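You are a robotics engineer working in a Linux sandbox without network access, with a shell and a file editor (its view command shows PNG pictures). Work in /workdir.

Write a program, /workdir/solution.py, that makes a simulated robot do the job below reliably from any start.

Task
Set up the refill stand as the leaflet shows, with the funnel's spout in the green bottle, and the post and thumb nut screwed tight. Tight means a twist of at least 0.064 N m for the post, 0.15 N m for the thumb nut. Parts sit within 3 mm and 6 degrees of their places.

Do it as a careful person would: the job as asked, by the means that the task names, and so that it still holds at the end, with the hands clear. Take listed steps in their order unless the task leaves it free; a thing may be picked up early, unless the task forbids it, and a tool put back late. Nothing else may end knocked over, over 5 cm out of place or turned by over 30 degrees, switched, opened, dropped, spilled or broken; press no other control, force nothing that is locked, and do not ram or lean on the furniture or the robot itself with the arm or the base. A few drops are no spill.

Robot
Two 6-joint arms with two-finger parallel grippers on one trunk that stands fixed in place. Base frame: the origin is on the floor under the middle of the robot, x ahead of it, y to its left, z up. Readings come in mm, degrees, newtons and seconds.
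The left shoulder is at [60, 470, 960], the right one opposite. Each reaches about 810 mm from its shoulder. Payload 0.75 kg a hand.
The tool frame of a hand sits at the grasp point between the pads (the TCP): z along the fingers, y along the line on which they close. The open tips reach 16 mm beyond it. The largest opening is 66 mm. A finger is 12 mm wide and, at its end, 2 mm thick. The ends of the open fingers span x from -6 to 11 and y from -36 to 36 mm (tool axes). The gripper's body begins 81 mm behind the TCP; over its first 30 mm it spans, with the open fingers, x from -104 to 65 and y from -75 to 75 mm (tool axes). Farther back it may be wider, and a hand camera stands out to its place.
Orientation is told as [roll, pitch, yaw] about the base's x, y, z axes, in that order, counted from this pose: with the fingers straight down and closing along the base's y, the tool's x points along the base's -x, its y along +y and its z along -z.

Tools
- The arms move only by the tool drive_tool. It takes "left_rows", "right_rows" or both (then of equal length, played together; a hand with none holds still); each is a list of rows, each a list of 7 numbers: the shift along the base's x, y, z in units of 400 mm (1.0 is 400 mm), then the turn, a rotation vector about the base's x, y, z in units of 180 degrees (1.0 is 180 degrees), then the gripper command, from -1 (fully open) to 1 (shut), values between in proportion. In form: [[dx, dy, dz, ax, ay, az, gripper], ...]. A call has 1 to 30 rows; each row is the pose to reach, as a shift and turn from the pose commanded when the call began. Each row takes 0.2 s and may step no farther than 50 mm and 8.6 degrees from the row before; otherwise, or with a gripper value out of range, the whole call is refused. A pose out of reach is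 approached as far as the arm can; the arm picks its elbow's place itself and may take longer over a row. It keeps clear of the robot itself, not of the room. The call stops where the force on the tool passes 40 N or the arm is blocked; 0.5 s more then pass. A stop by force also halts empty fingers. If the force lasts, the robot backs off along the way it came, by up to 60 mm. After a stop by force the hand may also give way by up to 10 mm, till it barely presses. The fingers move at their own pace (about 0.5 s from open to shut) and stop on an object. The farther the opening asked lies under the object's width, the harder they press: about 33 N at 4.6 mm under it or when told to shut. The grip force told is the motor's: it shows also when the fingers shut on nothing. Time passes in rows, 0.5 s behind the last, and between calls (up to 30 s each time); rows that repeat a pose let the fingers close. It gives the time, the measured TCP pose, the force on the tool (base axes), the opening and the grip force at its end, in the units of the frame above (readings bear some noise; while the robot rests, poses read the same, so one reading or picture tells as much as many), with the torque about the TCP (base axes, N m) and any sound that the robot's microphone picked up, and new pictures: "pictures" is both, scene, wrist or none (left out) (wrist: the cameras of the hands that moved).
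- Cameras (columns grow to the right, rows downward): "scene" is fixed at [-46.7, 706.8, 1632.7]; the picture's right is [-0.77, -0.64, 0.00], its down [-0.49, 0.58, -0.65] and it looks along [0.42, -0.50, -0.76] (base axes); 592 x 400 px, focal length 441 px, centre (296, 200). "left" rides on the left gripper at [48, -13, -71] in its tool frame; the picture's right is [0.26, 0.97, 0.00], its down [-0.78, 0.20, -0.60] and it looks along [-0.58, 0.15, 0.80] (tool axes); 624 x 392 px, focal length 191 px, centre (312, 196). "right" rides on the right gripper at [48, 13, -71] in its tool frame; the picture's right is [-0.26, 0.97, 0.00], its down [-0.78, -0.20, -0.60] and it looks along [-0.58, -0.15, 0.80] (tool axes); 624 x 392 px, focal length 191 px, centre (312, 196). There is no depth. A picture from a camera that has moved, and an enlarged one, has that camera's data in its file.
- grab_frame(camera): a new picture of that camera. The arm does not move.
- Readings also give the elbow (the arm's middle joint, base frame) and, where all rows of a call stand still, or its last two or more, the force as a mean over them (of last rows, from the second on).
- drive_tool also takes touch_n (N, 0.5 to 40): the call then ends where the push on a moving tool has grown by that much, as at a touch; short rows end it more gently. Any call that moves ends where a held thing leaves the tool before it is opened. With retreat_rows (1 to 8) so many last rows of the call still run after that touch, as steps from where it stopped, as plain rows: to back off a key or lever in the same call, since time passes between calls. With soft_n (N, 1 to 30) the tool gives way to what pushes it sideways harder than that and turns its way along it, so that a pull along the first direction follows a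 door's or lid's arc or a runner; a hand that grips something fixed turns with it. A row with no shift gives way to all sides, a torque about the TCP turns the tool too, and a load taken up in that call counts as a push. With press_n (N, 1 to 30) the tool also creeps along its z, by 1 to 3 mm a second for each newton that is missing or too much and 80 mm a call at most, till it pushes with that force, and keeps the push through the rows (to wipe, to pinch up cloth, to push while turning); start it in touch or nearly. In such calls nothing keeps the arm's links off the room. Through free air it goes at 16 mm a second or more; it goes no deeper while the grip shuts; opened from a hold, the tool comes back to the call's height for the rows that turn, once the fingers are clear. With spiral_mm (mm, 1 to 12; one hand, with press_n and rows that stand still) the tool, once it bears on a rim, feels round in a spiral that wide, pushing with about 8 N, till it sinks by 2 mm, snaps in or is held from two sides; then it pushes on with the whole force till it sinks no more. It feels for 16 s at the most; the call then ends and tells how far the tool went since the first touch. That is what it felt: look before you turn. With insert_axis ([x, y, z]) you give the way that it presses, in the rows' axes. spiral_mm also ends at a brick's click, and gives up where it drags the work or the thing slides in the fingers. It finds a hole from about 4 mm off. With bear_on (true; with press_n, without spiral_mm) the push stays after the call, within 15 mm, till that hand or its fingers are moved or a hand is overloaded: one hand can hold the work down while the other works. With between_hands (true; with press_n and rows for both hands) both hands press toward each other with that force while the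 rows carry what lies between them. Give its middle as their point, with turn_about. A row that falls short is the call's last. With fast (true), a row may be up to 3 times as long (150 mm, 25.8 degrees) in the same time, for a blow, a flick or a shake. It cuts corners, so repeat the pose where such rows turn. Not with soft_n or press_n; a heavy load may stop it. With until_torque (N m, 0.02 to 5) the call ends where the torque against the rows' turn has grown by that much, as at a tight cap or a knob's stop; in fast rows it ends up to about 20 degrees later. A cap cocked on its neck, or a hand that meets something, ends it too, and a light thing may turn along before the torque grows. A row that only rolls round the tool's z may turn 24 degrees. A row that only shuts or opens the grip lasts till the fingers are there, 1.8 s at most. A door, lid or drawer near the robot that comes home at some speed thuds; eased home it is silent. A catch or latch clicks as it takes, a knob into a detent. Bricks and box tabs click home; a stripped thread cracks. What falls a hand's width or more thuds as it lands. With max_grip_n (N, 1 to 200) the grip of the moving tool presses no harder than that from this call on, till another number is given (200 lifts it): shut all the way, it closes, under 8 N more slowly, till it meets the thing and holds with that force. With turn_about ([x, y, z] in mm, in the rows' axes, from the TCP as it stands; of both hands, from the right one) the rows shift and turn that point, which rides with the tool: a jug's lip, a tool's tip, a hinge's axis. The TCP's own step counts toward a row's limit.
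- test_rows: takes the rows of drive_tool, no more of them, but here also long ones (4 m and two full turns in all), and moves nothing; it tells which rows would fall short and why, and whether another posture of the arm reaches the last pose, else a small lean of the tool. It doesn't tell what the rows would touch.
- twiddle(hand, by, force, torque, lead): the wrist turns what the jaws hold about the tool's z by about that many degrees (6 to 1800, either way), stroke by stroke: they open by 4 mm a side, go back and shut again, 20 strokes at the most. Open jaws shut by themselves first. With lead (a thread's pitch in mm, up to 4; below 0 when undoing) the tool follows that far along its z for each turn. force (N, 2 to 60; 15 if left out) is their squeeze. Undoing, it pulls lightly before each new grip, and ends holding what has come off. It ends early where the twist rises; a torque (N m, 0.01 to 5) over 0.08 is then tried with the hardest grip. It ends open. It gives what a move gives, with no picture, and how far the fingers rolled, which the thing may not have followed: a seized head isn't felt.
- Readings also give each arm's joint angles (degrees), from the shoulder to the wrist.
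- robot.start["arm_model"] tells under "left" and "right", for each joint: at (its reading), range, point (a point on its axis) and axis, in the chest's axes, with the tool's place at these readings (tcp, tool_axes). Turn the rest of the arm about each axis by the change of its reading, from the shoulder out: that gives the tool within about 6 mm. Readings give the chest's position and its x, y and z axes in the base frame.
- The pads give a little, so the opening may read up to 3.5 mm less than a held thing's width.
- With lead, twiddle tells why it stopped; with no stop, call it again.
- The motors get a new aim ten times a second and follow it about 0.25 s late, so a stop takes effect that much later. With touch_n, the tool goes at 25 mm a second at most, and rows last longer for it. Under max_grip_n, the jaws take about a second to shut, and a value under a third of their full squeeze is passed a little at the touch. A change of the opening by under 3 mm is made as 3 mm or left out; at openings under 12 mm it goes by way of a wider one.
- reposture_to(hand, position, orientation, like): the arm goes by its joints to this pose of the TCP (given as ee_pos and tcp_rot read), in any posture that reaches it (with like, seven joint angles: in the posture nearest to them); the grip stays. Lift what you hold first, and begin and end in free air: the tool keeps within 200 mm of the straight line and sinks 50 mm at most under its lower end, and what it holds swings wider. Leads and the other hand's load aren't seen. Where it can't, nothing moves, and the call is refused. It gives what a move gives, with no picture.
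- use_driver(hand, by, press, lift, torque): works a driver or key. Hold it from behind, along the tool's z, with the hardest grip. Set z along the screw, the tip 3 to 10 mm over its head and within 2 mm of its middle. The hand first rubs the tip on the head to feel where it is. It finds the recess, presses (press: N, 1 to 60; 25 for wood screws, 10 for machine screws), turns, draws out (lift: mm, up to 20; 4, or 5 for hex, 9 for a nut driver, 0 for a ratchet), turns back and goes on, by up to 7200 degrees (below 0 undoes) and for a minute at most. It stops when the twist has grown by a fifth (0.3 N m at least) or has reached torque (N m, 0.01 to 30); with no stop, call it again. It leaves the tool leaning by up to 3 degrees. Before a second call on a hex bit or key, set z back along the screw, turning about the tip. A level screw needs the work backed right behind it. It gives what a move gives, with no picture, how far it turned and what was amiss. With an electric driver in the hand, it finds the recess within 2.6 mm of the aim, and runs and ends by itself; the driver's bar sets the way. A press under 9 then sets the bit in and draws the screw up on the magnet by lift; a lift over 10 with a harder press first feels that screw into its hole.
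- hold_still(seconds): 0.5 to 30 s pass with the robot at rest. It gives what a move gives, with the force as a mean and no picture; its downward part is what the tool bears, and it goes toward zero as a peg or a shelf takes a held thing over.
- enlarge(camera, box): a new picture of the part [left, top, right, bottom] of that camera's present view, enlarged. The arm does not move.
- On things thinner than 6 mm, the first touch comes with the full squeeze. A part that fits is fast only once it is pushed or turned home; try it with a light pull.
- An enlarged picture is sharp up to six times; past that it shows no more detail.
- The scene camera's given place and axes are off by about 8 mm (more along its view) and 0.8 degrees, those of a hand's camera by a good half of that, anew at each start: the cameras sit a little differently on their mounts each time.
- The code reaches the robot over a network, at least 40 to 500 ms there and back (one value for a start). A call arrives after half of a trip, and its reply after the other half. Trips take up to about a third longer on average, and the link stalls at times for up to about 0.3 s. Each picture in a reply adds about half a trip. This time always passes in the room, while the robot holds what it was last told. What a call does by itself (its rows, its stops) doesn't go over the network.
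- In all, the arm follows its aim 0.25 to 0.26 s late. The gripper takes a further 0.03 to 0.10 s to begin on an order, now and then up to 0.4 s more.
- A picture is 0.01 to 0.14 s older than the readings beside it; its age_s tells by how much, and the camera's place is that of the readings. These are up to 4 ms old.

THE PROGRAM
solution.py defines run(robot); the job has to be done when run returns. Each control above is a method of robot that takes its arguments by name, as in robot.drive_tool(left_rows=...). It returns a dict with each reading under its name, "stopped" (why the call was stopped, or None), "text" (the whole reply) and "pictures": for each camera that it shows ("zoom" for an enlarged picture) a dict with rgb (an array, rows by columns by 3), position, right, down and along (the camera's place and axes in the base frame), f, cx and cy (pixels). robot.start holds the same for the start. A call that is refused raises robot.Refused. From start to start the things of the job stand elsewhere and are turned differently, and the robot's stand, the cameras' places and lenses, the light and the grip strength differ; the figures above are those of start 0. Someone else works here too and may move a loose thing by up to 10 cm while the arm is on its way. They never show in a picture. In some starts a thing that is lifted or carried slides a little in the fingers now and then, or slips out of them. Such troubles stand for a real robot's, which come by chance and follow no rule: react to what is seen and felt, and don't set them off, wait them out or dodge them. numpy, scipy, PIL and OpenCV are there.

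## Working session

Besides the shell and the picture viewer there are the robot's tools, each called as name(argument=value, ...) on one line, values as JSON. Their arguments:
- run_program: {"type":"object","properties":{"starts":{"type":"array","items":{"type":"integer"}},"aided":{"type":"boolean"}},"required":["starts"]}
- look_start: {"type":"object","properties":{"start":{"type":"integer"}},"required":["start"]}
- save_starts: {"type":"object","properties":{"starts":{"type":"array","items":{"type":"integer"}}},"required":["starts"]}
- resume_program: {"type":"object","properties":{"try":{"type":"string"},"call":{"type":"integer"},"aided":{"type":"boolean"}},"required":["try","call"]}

Start 0 reads:
time: 0.0
left_ee_pos: [340.5, 697.4, 968.5]
left_tcp_rot: [-0.9, 1.4, 0.2]
left_force: [-0.3, -0.5, 0.4]
left_moment: [0.0, -0.01, 0.03]
left_finger_gap: 65.9
left_grasp_force: 0.1
left_joint angles: [-39.0, 3.9, 0.0, 103.0, -0.2, 74.8, -38.8]
left_elbow: [122.1, 519.9, 1255.0]
right_ee_pos: [260.1, -125.5, 1093.1]
right_tcp_rot: [-0.7, 0.4, 0.2]
right_force: [0.3, 0.0, -0.8]
right_moment: [-0.01, 0.02, 0.01]
right_finger_gap: 65.9
right_grasp_force: 0.0
right_joint angles: [59.8, 8.8, 0.0, 72.5, 0.0, 99.6, 59.6]
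right_elbow: [112.8, -379.0, 1247.1]
chest position: [-0.0, 0.0, 960.0]
chest axes: [[1.0, 0.0, 0.0], [0.0, 1.0, 0.0], [0.0, 0.0, 1.0]]
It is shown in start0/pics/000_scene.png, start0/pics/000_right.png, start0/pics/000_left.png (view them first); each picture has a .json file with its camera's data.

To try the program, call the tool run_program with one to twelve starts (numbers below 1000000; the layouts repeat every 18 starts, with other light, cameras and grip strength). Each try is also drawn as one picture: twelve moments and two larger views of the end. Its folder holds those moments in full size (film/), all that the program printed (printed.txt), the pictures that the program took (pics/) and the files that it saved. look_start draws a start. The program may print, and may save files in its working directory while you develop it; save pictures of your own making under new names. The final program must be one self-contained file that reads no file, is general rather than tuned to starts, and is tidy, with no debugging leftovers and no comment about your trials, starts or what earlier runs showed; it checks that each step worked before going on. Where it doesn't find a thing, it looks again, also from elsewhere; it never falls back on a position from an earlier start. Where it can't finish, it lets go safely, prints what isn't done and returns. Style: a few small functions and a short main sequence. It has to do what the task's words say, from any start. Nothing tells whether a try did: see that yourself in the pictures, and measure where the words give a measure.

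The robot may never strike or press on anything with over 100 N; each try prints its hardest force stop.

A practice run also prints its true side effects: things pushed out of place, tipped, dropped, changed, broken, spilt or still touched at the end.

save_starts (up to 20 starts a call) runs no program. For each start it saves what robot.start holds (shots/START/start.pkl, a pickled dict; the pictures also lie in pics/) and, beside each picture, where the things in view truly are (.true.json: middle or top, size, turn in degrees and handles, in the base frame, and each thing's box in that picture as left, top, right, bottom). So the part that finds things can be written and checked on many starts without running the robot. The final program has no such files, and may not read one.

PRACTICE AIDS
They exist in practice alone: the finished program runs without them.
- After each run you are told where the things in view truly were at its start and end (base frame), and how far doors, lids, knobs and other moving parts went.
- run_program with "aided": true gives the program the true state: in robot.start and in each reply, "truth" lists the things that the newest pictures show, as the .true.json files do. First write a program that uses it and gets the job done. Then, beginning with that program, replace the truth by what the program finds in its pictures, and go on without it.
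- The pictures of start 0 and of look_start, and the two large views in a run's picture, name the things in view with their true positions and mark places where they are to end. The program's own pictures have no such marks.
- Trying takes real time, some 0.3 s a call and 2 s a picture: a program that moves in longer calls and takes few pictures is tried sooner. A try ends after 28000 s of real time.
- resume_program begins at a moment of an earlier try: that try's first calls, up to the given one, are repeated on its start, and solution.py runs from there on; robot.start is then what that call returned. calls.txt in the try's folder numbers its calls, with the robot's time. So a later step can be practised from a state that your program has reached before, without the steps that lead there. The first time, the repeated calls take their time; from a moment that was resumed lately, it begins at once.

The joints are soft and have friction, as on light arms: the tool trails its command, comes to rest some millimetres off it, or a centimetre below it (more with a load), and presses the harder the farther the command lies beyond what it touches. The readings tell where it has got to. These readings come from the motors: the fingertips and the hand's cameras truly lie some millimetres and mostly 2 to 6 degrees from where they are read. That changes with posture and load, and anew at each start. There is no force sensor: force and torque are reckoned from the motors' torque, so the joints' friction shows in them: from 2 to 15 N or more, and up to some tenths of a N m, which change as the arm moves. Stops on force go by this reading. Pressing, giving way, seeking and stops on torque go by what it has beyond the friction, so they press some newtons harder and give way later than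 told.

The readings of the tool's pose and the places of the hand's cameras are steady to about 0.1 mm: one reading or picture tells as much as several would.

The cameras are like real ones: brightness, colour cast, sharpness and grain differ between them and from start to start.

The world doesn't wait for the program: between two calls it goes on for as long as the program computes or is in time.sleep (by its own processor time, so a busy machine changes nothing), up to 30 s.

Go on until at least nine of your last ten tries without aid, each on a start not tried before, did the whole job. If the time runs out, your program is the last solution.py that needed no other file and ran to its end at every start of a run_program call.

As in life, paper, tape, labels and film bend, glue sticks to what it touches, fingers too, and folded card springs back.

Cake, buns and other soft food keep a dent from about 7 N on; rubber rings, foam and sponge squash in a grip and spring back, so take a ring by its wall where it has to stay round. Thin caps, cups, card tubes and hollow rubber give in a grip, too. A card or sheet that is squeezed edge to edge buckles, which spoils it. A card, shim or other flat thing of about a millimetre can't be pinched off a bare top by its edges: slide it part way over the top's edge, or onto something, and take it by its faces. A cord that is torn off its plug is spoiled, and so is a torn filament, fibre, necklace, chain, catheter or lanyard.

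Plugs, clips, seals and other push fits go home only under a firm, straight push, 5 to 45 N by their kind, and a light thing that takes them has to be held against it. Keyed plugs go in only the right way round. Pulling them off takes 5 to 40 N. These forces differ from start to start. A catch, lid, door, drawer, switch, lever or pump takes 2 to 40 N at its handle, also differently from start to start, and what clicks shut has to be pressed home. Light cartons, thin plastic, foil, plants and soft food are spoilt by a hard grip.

```bash
cd /workdir; ls -laR . | head -50; cat start0/pics/*.json
```

```text
.:
total 16
drwxr-xr-x  4 agent agent 4096 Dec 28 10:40 .
drwxr-xr-x 22 root  root  4096 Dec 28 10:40 ..
drwxr-xr-x  2 agent agent 4096 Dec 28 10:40 pics
drwxr-xr-x  3 agent agent 4096 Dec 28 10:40 start0

./pics:
total 8
drwxr-xr-x 2 agent agent 4096 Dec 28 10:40 .
drwxr-xr-x 4 agent agent 4096 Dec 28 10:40 ..

./start0:
total 12
drwxr-xr-x 3 agent agent 4096 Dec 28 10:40 .
drwxr-xr-x 4 agent agent 4096 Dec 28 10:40 ..
drwxr-xr-x 2 agent agent 4096 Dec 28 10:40 pics

./start0/pics:
total 940
drwxr-xr-x 2 agent agent   4096 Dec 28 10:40 .
drwxr-xr-x 3 agent agent   4096 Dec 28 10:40 ..
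-rw-r--r-- 1 agent agent    196 Jan  1  1970 000_left.json
-rw-r--r-- 1 agent agent 285571 Jan  1  1970 000_left.png
-rw-r--r-- 1 agent agent    196 Jan  1  1970 000_right.json
-rw-r--r-- 1 agent agent 294873 Jan  1  1970 000_right.png
-rw-r--r-- 1 agent agent    195 Jan  1  1970 000_scene.json
-rw-r--r-- 1 agent agent 360431 Jan  1  1970 000_scene.png
{"position": [295.1, 686.2, 1042.0], "right": [-0.2579, 0.9661, -0.0081], "down": [0.7895, 0.2156, 0.5747], "along": [0.557, 0.1418, -0.8183], "f": 190.8, "cx": 312.0, "cy": 196.0, "age_s": 0.036}{"position": [212.8, -112.8, 1163.9], "right": [0.253, 0.9674, -0.0132], "down": [0.7805, -0.196, 0.5937], "along": [0.5718, -0.1606, -0.8045], "f": 190.8, "cx": 312.0, "cy": 196.0, "age_s": 0.03}{"position": [-46.7, 706.8, 1632.7], "right": [-0.7657, -0.6433, 0.0], "down": [-0.4866, 0.5792, -0.654], "along": [0.4207, -0.5008, -0.7565], "f": 440.9, "cx": 296.0, "cy": 200.0, "age_s": 0.07}
```

View /workdir/start0/pics/000_scene.png

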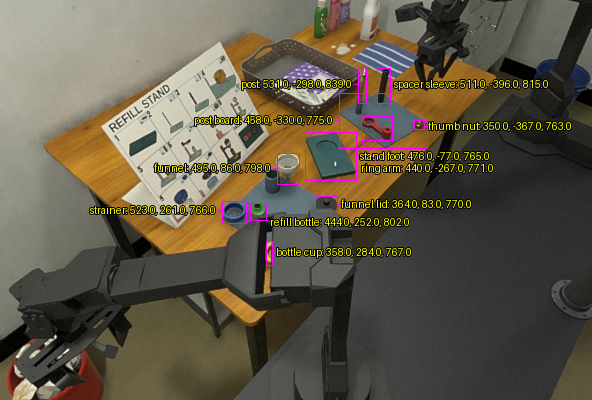

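View /workdir/start0/pics/000_right.png

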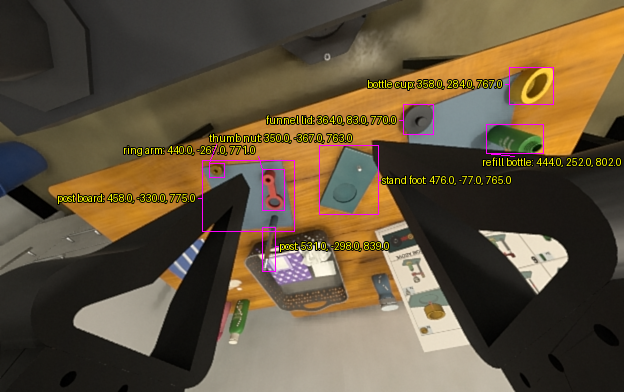

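View /workdir/start0/pics/000_left.png

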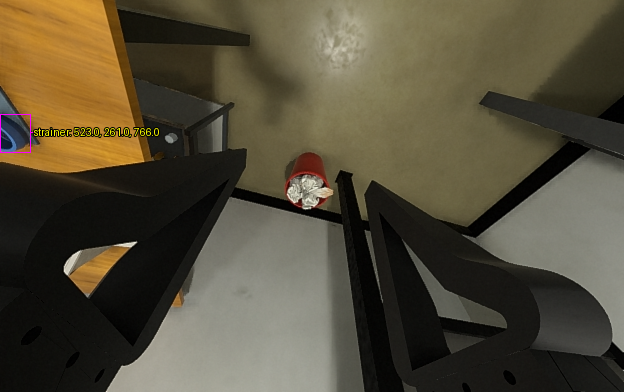

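save_starts(starts=[0,1,2,3,4,5,6,7,8,9,10,11,12,13,14,15,16,17])

```text
shots/0: start.pkl, pics/000_scene.true.json, pics/000_right.true.json, pics/000_left.true.json
shots/1: start.pkl, pics/000_scene.true.json, pics/000_right.true.json, pics/000_left.true.json
shots/2: start.pkl, pics/000_scene.true.json, pics/000_right.true.json, pics/000_left.true.json
shots/3: start.pkl, pics/000_scene.true.json, pics/000_right.true.json, pics/000_left.true.json
shots/4: start.pkl, pics/000_scene.true.json, pics/000_right.true.json, pics/000_left.true.json
shots/5: start.pkl, pics/000_scene.true.json, pics/000_right.true.json, pics/000_left.true.json
shots/6: start.pkl, pics/000_scene.true.json, pics/000_right.true.json, pics/000_left.true.json
shots/7: start.pkl, pics/000_scene.true.json, pics/000_right.true.json, pics/000_left.true.json
shots/8: start.pkl, pics/000_scene.true.json, pics/000_right.true.json, pics/000_left.true.json
shots/9: start.pkl, pics/000_scene.true.json, pics/000_right.true.json, pics/000_left.true.json
shots/10: start.pkl, pics/000_scene.true.json, pics/000_right.true.json, pics/000_left.true.json
shots/11: start.pkl, pics/000_scene.true.json, pics/000_right.true.json, pics/000_left.true.json
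shots/12: start.pkl, pics/000_scene.true.json, pics/000_right.true.json, pics/000_left.true.json
shots/13: start.pkl, pics/000_scene.true.json, pics/000_right.true.json, pics/000_left.true.json
shots/14: start.pkl, pics/000_scene.true.json, pics/000_right.true.json, pics/000_left.true.json
shots/15: start.pkl, pics/000_scene.true.json, pics/000_right.true.json, pics/000_left.true.json
shots/16: start.pkl, pics/000_scene.true.json, pics/000_right.true.json, pics/000_left.true.json
shots/17: start.pkl, pics/000_scene.true.json, pics/000_right.true.json, pics/000_left.true.json
```

```bash
cd /workdir; cat > solution.py <<'E'
def run(robot):
    print(robot.start.keys())
    for k,v in robot.start.items():
        if k!='pictures': print(k, v)
    r=robot.enlarge(camera='scene', box=[100,35,280,235])
    r=robot.enlarge(camera='scene', box=[100,90,200,190])
    r=robot.enlarge(camera='scene', box=[170,40,270,140])
    r=robot.enlarge(camera='scene', box=[140,130,240,230])
    r=robot.enlarge(camera='scene', box=[190,90,290,190])
    r=robot.enlarge(camera='scene', box=[335,60,435,160])
    r=robot.enlarge(camera='scene', box=[215,140,345,240])
    r=robot.enlarge(camera='scene', box=[290,120,370,190])
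    print(r.keys()); print(r['text'])
    print({k:v for k,v in r['pictures']['zoom'].items() if k!='rgb'}, r['pictures']['zoom']['rgb'].shape)
E
nproc; free -g; python3 -c "import cv2,scipy,numpy,sys;print(cv2.__version__,scipy.__version__,numpy.__version__,sys.version)"; pip list 2>/dev/null
```

```text
2
               total        used        free      shared  buff/cache   available
Mem:               3           0           3           0           0           3
Swap:              0           0           0
4.12.0 1.16.1 2.3.5 3.13.15 (main, Aug  5 2026, 12:25:43) [GCC 15.3.0]
```

run_program(starts=[0], aided=true)

```text
start 0: the program ran to its end; ended at 3 s after 8 calls; force stops 0; side effects: none; picture: runs/002_start0/film.png
truly, at the start (base frame, mm): stand foot middle [476.0, -77.0, 765.0], turned -34.0 degrees; spacer sleeve middle [511.0, -396.0, 815.0], turned -101.0 degrees; ring arm middle [440.0, -267.0, 771.0], turned -13.0 degrees; bottle cup middle [358.0, 284.0, 767.0], turned 124.0 degrees; refill bottle middle [444.0, 252.0, 802.0], turned 10.0 degrees; funnel middle [495.0, 86.0, 798.0], turned 38.0 degrees; strainer middle [523.0, 261.0, 766.0], turned 59.0 degrees; funnel lid middle [364.0, 83.0, 770.0], turned -75.0 degrees; post middle [531.0, -298.0, 839.0], turned -101.0 degrees; thumb nut middle [350.0, -367.0, 763.0], turned 123.0 degrees; post board middle [458.0, -330.0, 775.0], turned -101.0 degrees
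truly, at the end (base frame, mm): stand foot middle [476.0, -77.0, 765.0], turned -34.0 degrees; spacer sleeve middle [511.0, -396.0, 815.0], turned -101.0 degrees; ring arm middle [440.0, -267.0, 771.0], turned -13.0 degrees; bottle cup middle [358.0, 284.0, 767.0], turned 124.0 degrees; refill bottle middle [444.0, 252.0, 802.0], turned 10.0 degrees; funnel middle [495.0, 86.0, 798.0], turned 38.0 degrees; strainer middle [523.0, 261.0, 766.0], turned 59.0 degrees; funnel lid middle [364.0, 83.0, 770.0], turned -75.0 degrees; post middle [531.0, -298.0, 839.0], turned -101.0 degrees; thumb nut middle [350.0, -367.0, 763.0], turned 123.0 degrees; post board middle [458.0, -330.0, 775.0], turned -101.0 degrees
 261.0, 766.0], 'size': [58.0, 58.0, 21.0], 'yaw': 59.0, 'tilt': 0, 'foot_top_z': [756.0, 777.0]}, {'name': 'funnel lid', 'centre': [364.0, 83.0, 770.0], 'size': [58.0, 58.0, 28.0], 'yaw': -75.0, 'tilt': 0, 'foot_top_z': [756.0, 784.0]}, {'name': 'post', 'centre': [531.0, -298.0, 839.0], 'size': [12.0, 12.0, 166.0], 'yaw': -101.0, 'tilt': 0, 'foot_top_z': [756.0, 922.0]}, {'name': 'thumb nut', 'centre': [350.0, -367.0, 763.0], 'size': [28.0, 28.0, 14.0], 'yaw': 123.0, 'tilt': 0, 'foot_top_z': [756.0, 770.0]}, {'name': 'post board', 'centre': [458.0, -330.0, 775.0], 'size': [190.0, 210.0, 51.0], 'yaw': -101.0, 'tilt': 0, 'foot_top_z': [750.0, 801.0]}]
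arm_model {'left': {'at': [-38.97, 3.88, 0.0, 102.98, -0.19, 74.82, -38.79], 'range': [[-175.0, 175.0], [-104.0, 70.0], [0.0, 0.0], [2.0, 178.0], [-175.0, 175.0], [-105.0, 126.0], [-175.0, 175.0]], 'point': [[60.0, 470.0, -48.0], [60.0, 470.0, 0.0], [60.0, 470.0, 0.0], [122.0, 520.1, 295.3], [270.8, 640.5, 237.3], [345.2, 700.7, 208.3], [342.6, 699.0, 103.6]], 'axis': [[0.0, 0.0, -1.0], [-0.6289, 0.7775, 0.0], [0.0, 0.0, 0.0], [-0.6289, 0.7775, 0.0], [-0.7441, -0.6019, 0.2899], [-0.6281, 0.7781, 0.0032], [0.0247, 0.0158, 0.9996]], 'slides': [False, False, False, False, False, False, False], 'tcp': [340.3, 697.5, 8.6], 'tool_axes': [[-0.9997, -0.0029, 0.024], [-0.0033, 0.9999, -0.0157], [-0.0239, -0.0158, -0.9996]]}, 'right': {'at': [59.83, 8.79, 0.0, 72.49, 0.0, 99.56, 59.56], 'range': [[-175.0, 175.0], [-104.0, 70.0], [0.0, 0.0], [2.0, 178.0], [-175.0, 175.0], [-105.0, 126.0], [-175.0, 175.0]], 'point': [[60.0, -470.0, -48.1], [60.0, -470.0, 0.0], [60.0, -470.0, 0.0], [112.6, -379.5, 287.4], [212.0, -208.6, 317.7], [261.7, -123.1, 332.8], [260.9, -124.5, 228.1]], 'axis': [[0.0, 0.0, 1.0], [-0.8645, 0.5026, 0.0], [0.0, 0.0, 0.0], [-0.8645, 0.5026, 0.0], [0.4968, 0.8545, 0.1515], [-0.8645, 0.5026, 0.0001], [-0.0075, -0.0127, -0.9999]], 'slides': [False, False, False, False, False, False, False], 'tcp': [260.3, -125.7, 133.1], 'tool_axes': [[-1.0, -0.0039, 0.0067], [-0.0039, 0.9999, -0.0126], [-0.0067, -0.0127, -0.9999]]}}
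dict_keys(['stopped', 'text', '5.71 times; it has an f, cx and cy of its own', 'truth', 'pictures'])
5.71 times; it has an f, cx and cy of its own
{'position': array([ -46.7,  706.8, 1632.7]), 'right': array([-0.7657, -0.6433,  0.    ]), 'down': array([-0.4866,  0.5792, -0.654 ]), 'along': array([ 0.4207, -0.5008, -0.7565]), 'f': 2519.3, 'cx': 101.7, 'cy': 457.1, 'age_s': 0.116} (400, 592, 3)
```

```bash
cd /workdir; ls -R runs; cat runs/002_start0/printed.txt | cut -c1-3000; cat shots/0/pics/000_scene.true.json; cat runs/002_start0/calls.txt
```

```text
runs:
002_start0

runs/002_start0:
calls.txt
film
film.png
pics
printed.txt
solution.py

runs/002_start0/film:
00_0s.png
01_0s.png
02_0s.png
03_0s.png
04_0s.png
05_0s.png
06_3s.png
07_3s.png
08_3s.png
09_3s.png
10_3s.png
11_3s.png

runs/002_start0/pics:
000_left.json
000_left.png
000_right.json
000_right.png
000_scene.json
000_scene.png
001_zoom.json
001_zoom.png
002_zoom.json
002_zoom.png
003_zoom.json
003_zoom.png
004_zoom.json
004_zoom.png
005_zoom.json
005_zoom.png
006_zoom.json
006_zoom.png
007_zoom.json
007_zoom.png
008_zoom.json
008_zoom.png
dict_keys(['stopped', 'text', 'time', 'left_ee_pos', 'left_tcp_rot', 'left_force', 'left_moment', 'left_finger_gap', 'left_grasp_force', 'left_joint angles', 'left_elbow', 'right_ee_pos', 'right_tcp_rot', 'right_force', 'right_moment', 'right_finger_gap', 'right_grasp_force', 'right_joint angles', 'right_elbow', 'chest position', 'chest axes', 'truth', 'pictures', 'arm_model'])
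stopped None
text time: 0.0
left_ee_pos: [340.5, 697.4, 968.5]
left_tcp_rot: [-0.9, 1.4, 0.2]
left_force: [-0.3, -0.5, 0.4]
left_moment: [0.0, -0.01, 0.03]
left_finger_gap: 65.9
left_grasp_force: 0.1
left_joint angles: [-39.0, 3.9, 0.0, 103.0, -0.2, 74.8, -38.8]
left_elbow: [122.1, 519.9, 1255.0]
right_ee_pos: [260.1, -125.5, 1093.1]
right_tcp_rot: [-0.7, 0.4, 0.2]
right_force: [0.3, 0.0, -0.8]
right_moment: [-0.01, 0.02, 0.01]
right_finger_gap: 65.9
right_grasp_force: 0.0
right_joint angles: [59.8, 8.8, 0.0, 72.5, 0.0, 99.6, 59.6]
right_elbow: [112.8, -379.0, 1247.1]
chest position: [-0.0, 0.0, 960.0]
chest axes: [[1.0, 0.0, 0.0], [0.0, 1.0, 0.0], [0.0, 0.0, 1.0]]
time 0.0
left_ee_pos [340.5, 697.4, 968.5]
left_tcp_rot [-0.9, 1.4, 0.2]
left_force [-0.3, -0.5, 0.4]
left_moment [0.0, -0.01, 0.03]
left_finger_gap 65.9
left_grasp_force 0.1
left_joint angles [-39.0, 3.9, 0.0, 103.0, -0.2, 74.8, -38.8]
left_elbow [122.1, 519.9, 1255.0]
right_ee_pos [260.1, -125.5, 1093.1]
right_tcp_rot [-0.7, 0.4, 0.2]
right_force [0.3, 0.0, -0.8]
right_moment [-0.01, 0.02, 0.01]
right_finger_gap 65.9
right_grasp_force 0.0
right_joint angles [59.8, 8.8, 0.0, 72.5, 0.0, 99.6, 59.6]
right_elbow [112.8, -379.0, 1247.1]
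chest position [-0.0, 0.0, 960.0]
chest axes [[1.0, 0.0, 0.0], [0.0, 1.0, 0.0], [0.0, 0.0, 1.0]]
truth [{'name': 'stand foot', 'centre': [476.0, -77.0, 765.0], 'size': [170.0, 100.0, 30.0], 'yaw': -34.0, 'tilt': 0, 'foot_top_z': [750.0, 780.0]}, {'name': 'spacer sleeve', 'centre': [511.0, -396.0, 815.0], 'size': [22.0, 22.0, 118.0], 'yaw': -101.0, 'tilt': 0, 'foot_top_z': [756.0, 874.0]}, {'name': 'ring arm', 'centre': [440.0, -267.0, 771.0], 'size': [115.0, 46.0, 30.0], 'yaw': -13.0, 'tilt': 0, 'foot_top_z': [756.0, 786.0]}, {'name': 'bottle cup', 'centre': [358.0, 284.0, 767.0], 'size': [58.0, 58.0, 24.0], 'yaw': 124.0, 'tilt': 10, 'foot_top_z': [748.0, 785.0]}, {'name': 'refill bottle', 'centre': [444.0, 252.0, 802.0], 'size': [38.0, 38.0, 92.0], 'yaw': 10.0, 'tilt': 0, 'foot_top_z': [756.0, 848.0]}, {'name': 'funnel', 'centre': [495.0, 86.0, 798.0], 'size': [58.0, 58.0, 84.0], 'yaw': 38.0, 'tilt': 0, 'foot_top_z': [756.0, 840.0]}, {'name': 'strainer', 'centre': [523.0, 261.0, 766.0], 'size': [58.0, 58.0, 21.0], 'yaw': 59.0, 'tilt': 0, 'foot_top_z': [756.0, 777.0]}, {'name': 'funnel lid', 'centre': [364.0, 83.0, 770.0], 'size': [58.0, 58.0, 28.0], 'yaw': -75.0, 'tilt': 0, 'foot_top_z': [756.0, 784.0]}, {'name': 'post', 'centre': [531.0, -298.0, 839.0], 'size': [12.0, 12.0, 166.0], 'yaw': -101.0, 'tilt': 0, 'foot_top_z': [756.0, 922.0]}, {'name': 'thumb nut', 'centre': [350.0, -367.0, 763.0], 'size': [28.0, 28.0, 14.0], 'yaw': 123.0, 'tilt': 0, 'foot_top_z': [756.0, 770.0]}, {'name': 'post board', 'centre': [458.0, -330.0, 775.0], 'size': [190.0, 210.0, 51.0], 'yaw': -101.0, 'tilt': 0, 'foot_top_z': [750.0, 801.0]}]
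arm_model {'left': {'at': [-38.97, 3.88, 0.0, 102.98, -0.19, 74.82, -38.79], 'range': [[-175.0, 175.0], [-104.0, 70.0], [0.0, 0.0], [2.0, 178.0], [-175.0, 175.0], [-105.0, 126.0], [-175.0, 175.0]], 'point': [[60.0, 470.0, -48.0], [60.0, 470.0, 0.0], [60.0, 470.0, 0.0], [122.0, 520.1, 295.3], [270.8, 640.5, 237.3], [345.2, 700.7, 208.3], [342.6, 699.0, 103.6]], 'axis': [[0.0, 0.0, -1.0], [-0.6289, 0.7775, 0.0], [0.0, 0.0, 0.0], [-0.6289, 0.7775, 0.0], [-0.7441, -0.6019, 0.2899], [-0.6281, 0.7781, 0.0032], [0.0247, 0.0158, 0.9996]], 'slides': [False, False, False, False, False, False, False], 'tcp': [340.3, 697.5, 8.6], 'tool_axes': [[-0.9997, -0.0029, 0.024], [-0.0033, 0.9999, -0.0157], [-0.0239, -0.0158, -0.9996]]}, 'right': {'at': [59.83, 8.79, 0.0, 72.49, 0.0, 99.56, 59.56], 'range': [[-175.0, 175.0], [-104.0, 70.0], [0.0, 0.0], [2.0, 178.0], [-175.0, 175.0], [-105.0, 126.0], [-175.0, 175.0]], 'point': [[60.0, -470.0, -48.1], [60.0, -470.0, 0.0], [60.0, -470.0, 0.0], [112.6, -379.5, 287.4], [212.0, -208.6, 317.7], [261.7, -123.1, 332.8], [260.9, -124.5, 228.1]], 'axis': [[0.0, 0.0, 1.0], [-0.8645, 0.5026, 0.0], [0.0, 0.0, 0.0], [-0.8645, 0.5026, 0.0], [0.4968, 0.8545, 0.1515], [-0.8645, 0.5026, 0.0001], [-0.0075, -0.0127, -0.9999]], 'slides': [False, False, False, False, False, False, False], 'tcp': [260.3, -125.7, 133.1], 'tool_axes': [[-1.0, -0.0039, 0.0067], [-0.0039, 0.9999, -0.0126], [-0.0067, -0.0127, -0.9999]]}}
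dict_keys(['stopped', 'text', '5.71 times; it has an f, cx and cy of its own', 'truth', 'pictures'])
5.71 times; it has an f, cx and cy of its own
{'position': array([ -46.7,  706.8, 1632.7]), 'right': array([-0.7657, -0.6433,  0.    ]), 'down': array([-0.4866,  0.5792, -0.654 ]), 'along': array([ 0.4207, -0.5008, -0.7565]), 'f': 2519.3, 'cx': 101.7, 'cy': 457.1, 'age_s': 0.116} (400, 592, 3)
{"time_s": 0.0, "things": [{"name": "stand foot", "centre": [476.0, -77.0, 765.0], "size": [170.0, 100.0, 30.0], "yaw": -34.0, "tilt": 0, "foot_top_z": [750.0, 780.0], "box": [305, 132, 356, 180]}, {"name": "spacer sleeve", "centre": [511.0, -396.0, 815.0], "size": [22.0, 22.0, 118.0], "yaw": -101.0, "tilt": 0, "foot_top_z": [756.0, 874.0], "box": [377, 68, 390, 103]}, {"name": "ring arm", "centre": [440.0, -267.0, 771.0], "size": [115.0, 46.0, 30.0], "yaw": -13.0, "tilt": 0, "foot_top_z": [756.0, 786.0], "box": [361, 116, 392, 140]}, {"name": "bottle cup", "centre": [358.0, 284.0, 767.0], "size": [58.0, 58.0, 24.0], "yaw": 124.0, "tilt": 10, "foot_top_z": [748.0, 785.0], "box": [266, 241, 272, 265]}, {"name": "refill bottle", "centre": [444.0, 252.0, 802.0], "size": [38.0, 38.0, 92.0], "yaw": 10.0, "tilt": 0, "foot_top_z": [756.0, 848.0], "box": [250, 203, 266, 220]}, {"name": "funnel", "centre": [495.0, 86.0, 798.0], "size": [58.0, 58.0, 84.0], "yaw": 38.0, "tilt": 0, "foot_top_z": [756.0, 840.0], "box": [277, 153, 299, 184]}, {"name": "strainer", "centre": [523.0, 261.0, 766.0], "size": [58.0, 58.0, 21.0], "yaw": 59.0, "tilt": 0, "foot_top_z": [756.0, 777.0], "box": [222, 201, 246, 223]}, {"name": "funnel lid", "centre": [364.0, 83.0, 770.0], "size": [58.0, 58.0, 28.0], "yaw": -75.0, "tilt": 0, "foot_top_z": [756.0, 784.0], "box": [315, 196, 337, 211]}, {"name": "post", "centre":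 [531.0, -298.0, 839.0], "size": [12.0, 12.0, 166.0], "yaw": -101.0, "tilt": 0, "foot_top_z": [756.0, 922.0], "box": [358, 67, 366, 103]}, {"name": "thumb nut", "centre": [350.0, -367.0, 763.0], "size": [28.0, 28.0, 14.0], "yaw": 123.0, "tilt": 0, "foot_top_z": [756.0, 770.0], "box": [414, 120, 424, 129]}, {"name": "post board", "centre": [458.0, -330.0, 775.0], "size": [190.0, 210.0, 51.0], "yaw": -101.0, "tilt": 0, "foot_top_z": [750.0, 801.0], "box": [339, 93, 427, 148]}]}1 0.1 s enlarge
2 0.5 s enlarge
3 0.9 s enlarge
4 1.4 s enlarge
5 1.8 s enlarge
6 2.2 s enlarge
7 2.6 s enlarge
8 3.0 s enlarge
```

View /workdir/runs/002_start0/film.png

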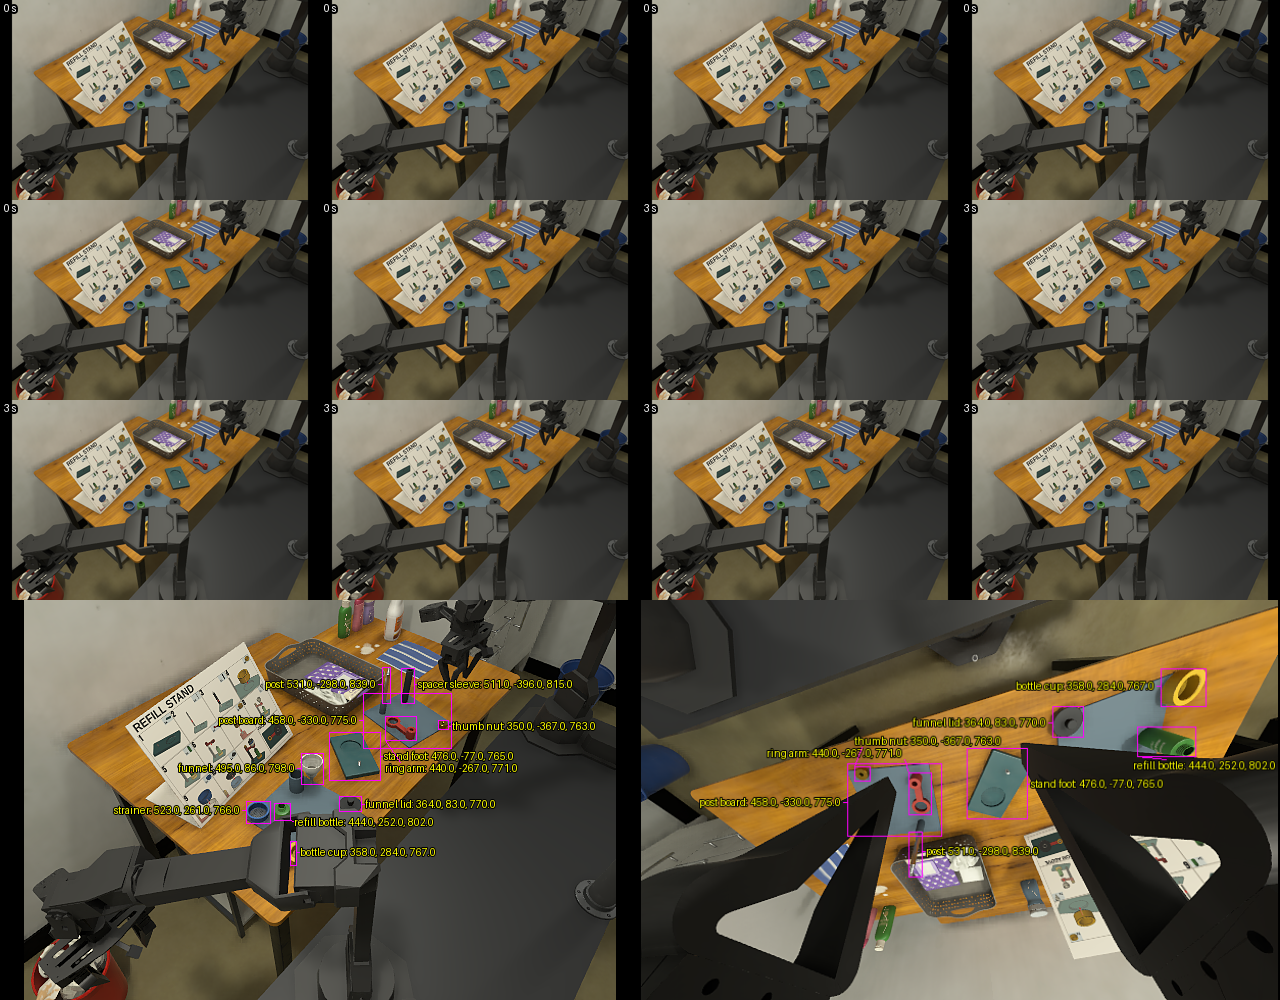

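```bash
cd /workdir; mkdir -p tools v; cat > tools/mont.py <<'E'
import sys
from PIL import Image, ImageDraw
out=sys.argv[1]; cols=int(sys.argv[2]); sc=float(sys.argv[3]); fs=sys.argv[4:]
ims=[Image.open(f).convert('RGB') for f in fs]
ims=[i.resize((int(i.width*sc),int(i.height*sc)),Image.LANCZOS) for i in ims]
w=max(i.width for i in ims);h=max(i.height for i in ims)
rows=(len(ims)+cols-1)//cols
M=Image.new('RGB',(w*cols,h*rows))
for k,i in enumerate(ims):
    ImageDraw.Draw(i).text((2,2),'/'.join(fs[k].split('/')[-3:]),fill=(255,255,0))
    M.paste(i,((k%cols)*w,(k//cols)*h))
M.save(out)
E
cd runs/002_start0/pics; python3 ../../../tools/mont.py /workdir/v/a.png 2 1.3 002_zoom.png 003_zoom.png 004_zoom.png 005_zoom.png;  python3 ../../../tools/mont.py /workdir/v/b.png 2 1.3 001_zoom.png 006_zoom.png 007_zoom.png 008_zoom.png
```

```text
(no output)
```

View /workdir/v/a.png

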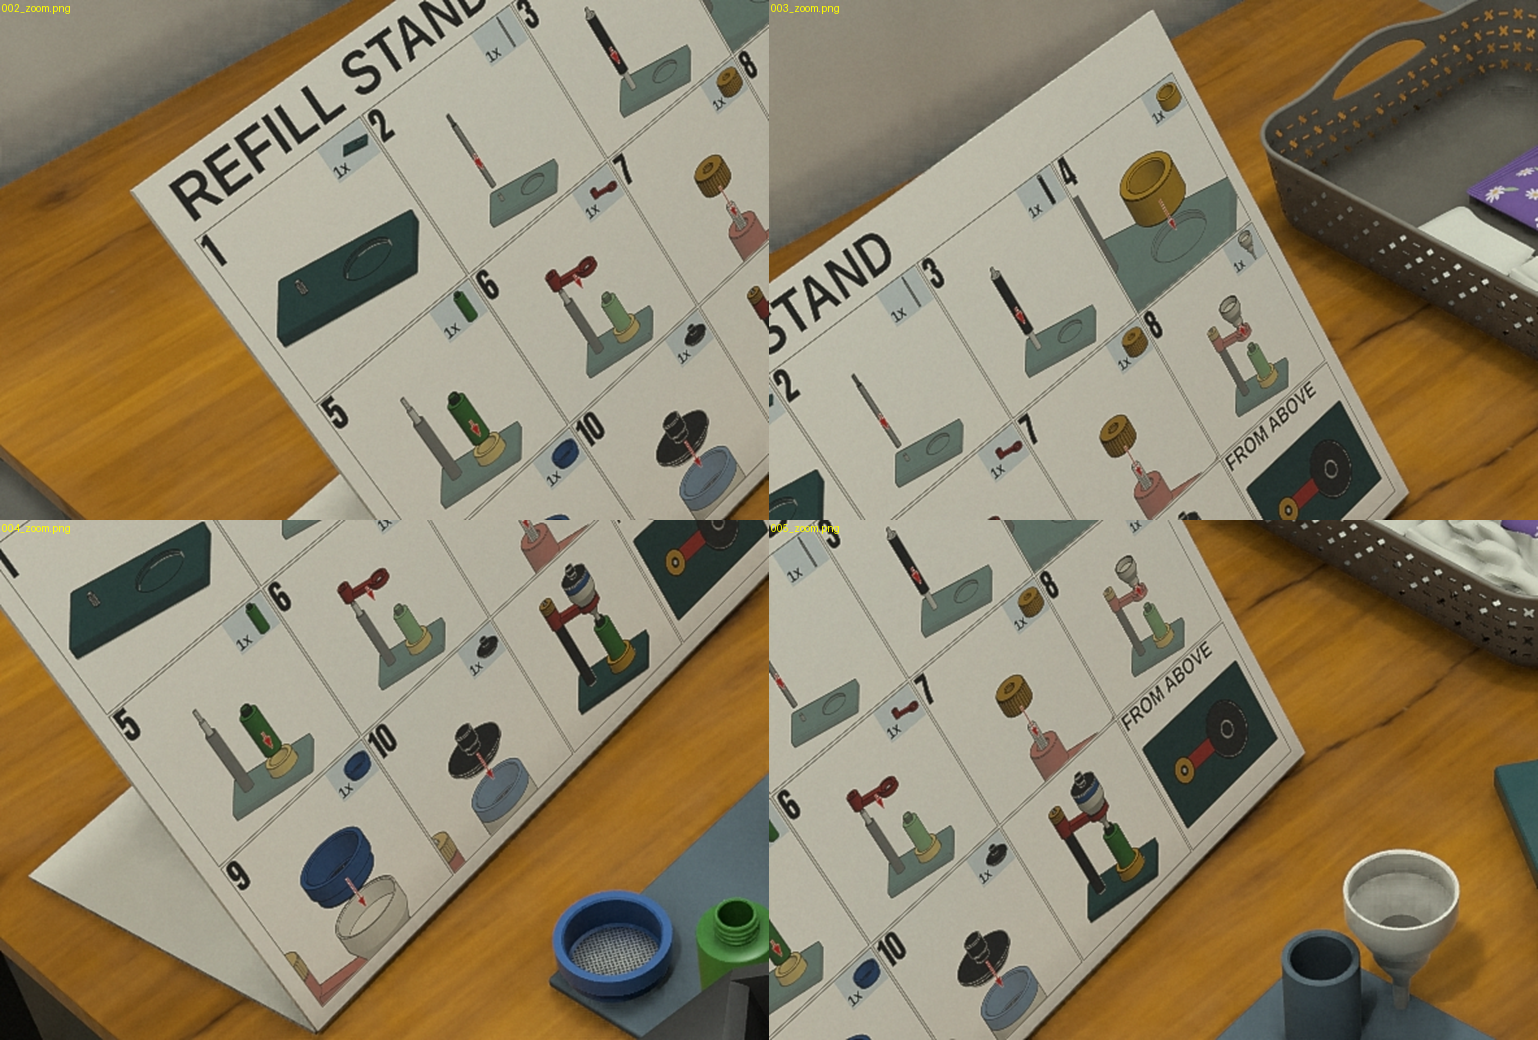

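View /workdir/v/b.png

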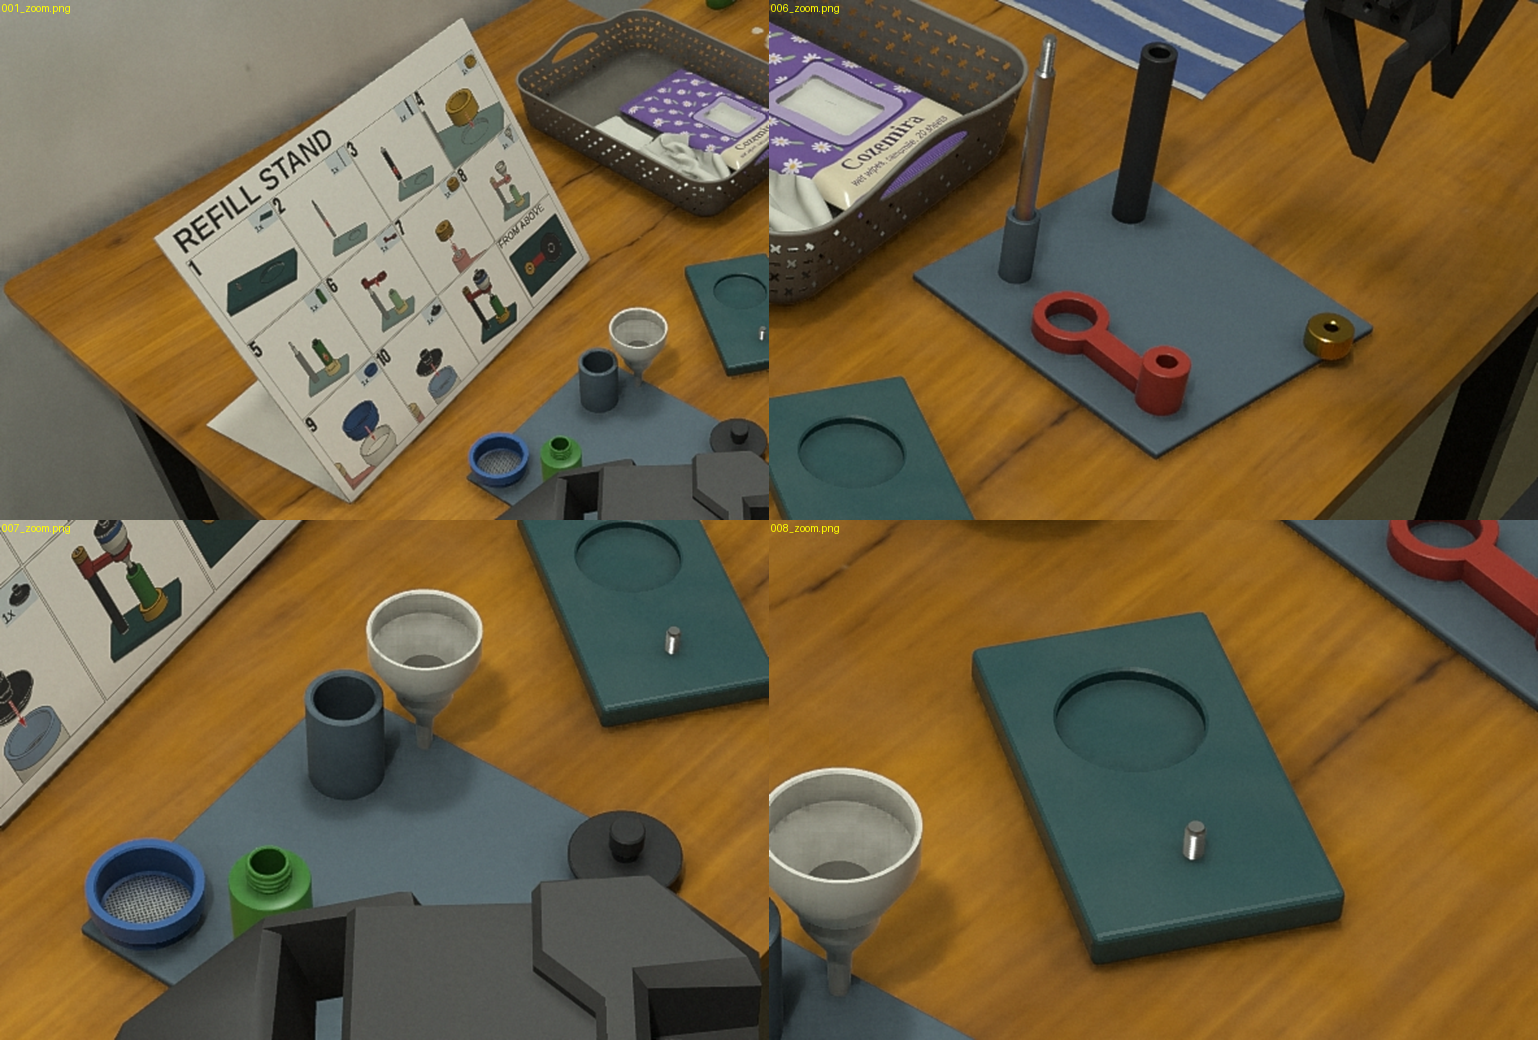

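```bash
cd /workdir; python3 tools/mont.py v/a.png 3 1.0 shots/{0,1,2,3,4,5,6,7,8}/pics/000_scene.png; python3 tools/mont.py v/b.png 3 1.0 shots/{9,10,11,12,13,14,15,16,17}/pics/000_scene.png
cat > tools/tr.py <<'E'
import pickle,json,glob,sys
for s in range(18):
    st=pickle.load(open(f'shots/{s}/start.pkl','rb'))
    T={}
    for f in glob.glob(f'shots/{s}/pics/*.true.json'):
        for t in json.load(open(f))['things']: T[t['name']]=t
    print('==',s, st['left_ee_pos'], st['right_ee_pos'], st['chest position'], st['pictures']['scene']['position'], st['pictures']['scene']['f'],st['pictures']['left']['f'])
    print('  ','; '.join(f"{n[:9]} {t['centre'][0]:.0f},{t['centre'][1]:.0f} z{t['foot_top_z'][0]:.0f}-{t['foot_top_z'][1]:.0f} y{t['yaw']:.0f}"+(f" T{t['tilt']}" if t['tilt'] else '') for n,t in sorted(T.items())))
E
python3 tools/tr.py
```

```text
== 0 [340.5, 697.4, 968.5] [260.1, -125.5, 1093.1] [-0.0, 0.0, 960.0] [ -46.7  706.8 1632.7] 440.9 190.8
   bottle cu 358,284 z748-785 y124 T10; funnel 495,86 z756-840 y38; funnel li 364,83 z756-784 y-75; post 531,-298 z756-922 y-101; post boar 458,-330 z750-801 y-101; refill bo 444,252 z756-848 y10; ring arm 440,-267 z756-786 y-13; spacer sl 511,-396 z756-874 y-101; stand foo 476,-77 z750-780 y-34; strainer 523,261 z756-777 y59; thumb nut 350,-367 z756-770 y123
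== 1 [345.4, 67.6, 970.5] [345.2, -234.8, 1055.0] [0.0, 0.1, 960.0] [ 305.6  697.8 1398.8] 506.7 190.8
   bottle cu 371,215 z756-780 y-91; funnel 546,91 z750-834 y68; funnel bo 437,155 z750-812 y-91; funnel li 433,155 z756-784 y-91; post 532,-290 z756-922 y-99; post boar 461,-324 z750-801 y-99; refill bo 480,250 z756-848 y12; refill st 729,151 z750-1015 y-96; ring arm 444,-339 z756-786 y-93; spacer sl 516,-389 z756-874 y-99; stand foo 484,-81 z750-780 y158; strainer 540,174 z756-777 y171; thumb nut 378,-223 z756-770 y-72
== 2 [370.6, 191.5, 1031.6] [382.3, -164.9, 971.4] [-0.1, 0.0, 960.2] [ 106.4  835.3 1383. ] 544.6 190.8Traceback (most recent call last):
  File "/workdir/tools/tr.py", line 8, in <module>
    print('  ','; '.join(f"{n[:9]} {t['centre'][0]:.0f},{t['centre'][1]:.0f} z{t['foot_top_z'][0]:.0f}-{t['foot_top_z'][1]:.0f} y{t['yaw']:.0f}"+(f" T{t['tilt']}" if t['tilt'] else '') for n,t in sorted(T.items())))
               ~~~~~~~~~^^^^^^^^^^^^^^^^^^^^^^^^^^^^^^^^^^^^^^^^^^^^^^^^^^^^^^^^^^^^^^^^^^^^^^^^^^^^^^^^^^^^^^^^^^^^^^^^^^^^^^^^^^^^^^^^^^^^^^^^^^^^^^^^^^^^^^^^^^^^^^^^^^^^^^^^^^^^^^^^^^^^^^^^^^^^^^^^^^^^^^^^^^^^^^
  File "/workdir/tools/tr.py", line 8, in <genexpr>
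    print('  ','; '.join(f"{n[:9]} {t['centre'][0]:.0f},{t['centre'][1]:.0f} z{t['foot_top_z'][0]:.0f}-{t['foot_top_z'][1]:.0f} y{t['yaw']:.0f}"+(f" T{t['tilt']}" if t['tilt'] else '') for n,t in sorted(T.items())))
                                                                               ~^^^^^^^^^^^^^^
KeyError: 'foot_top_z'
```

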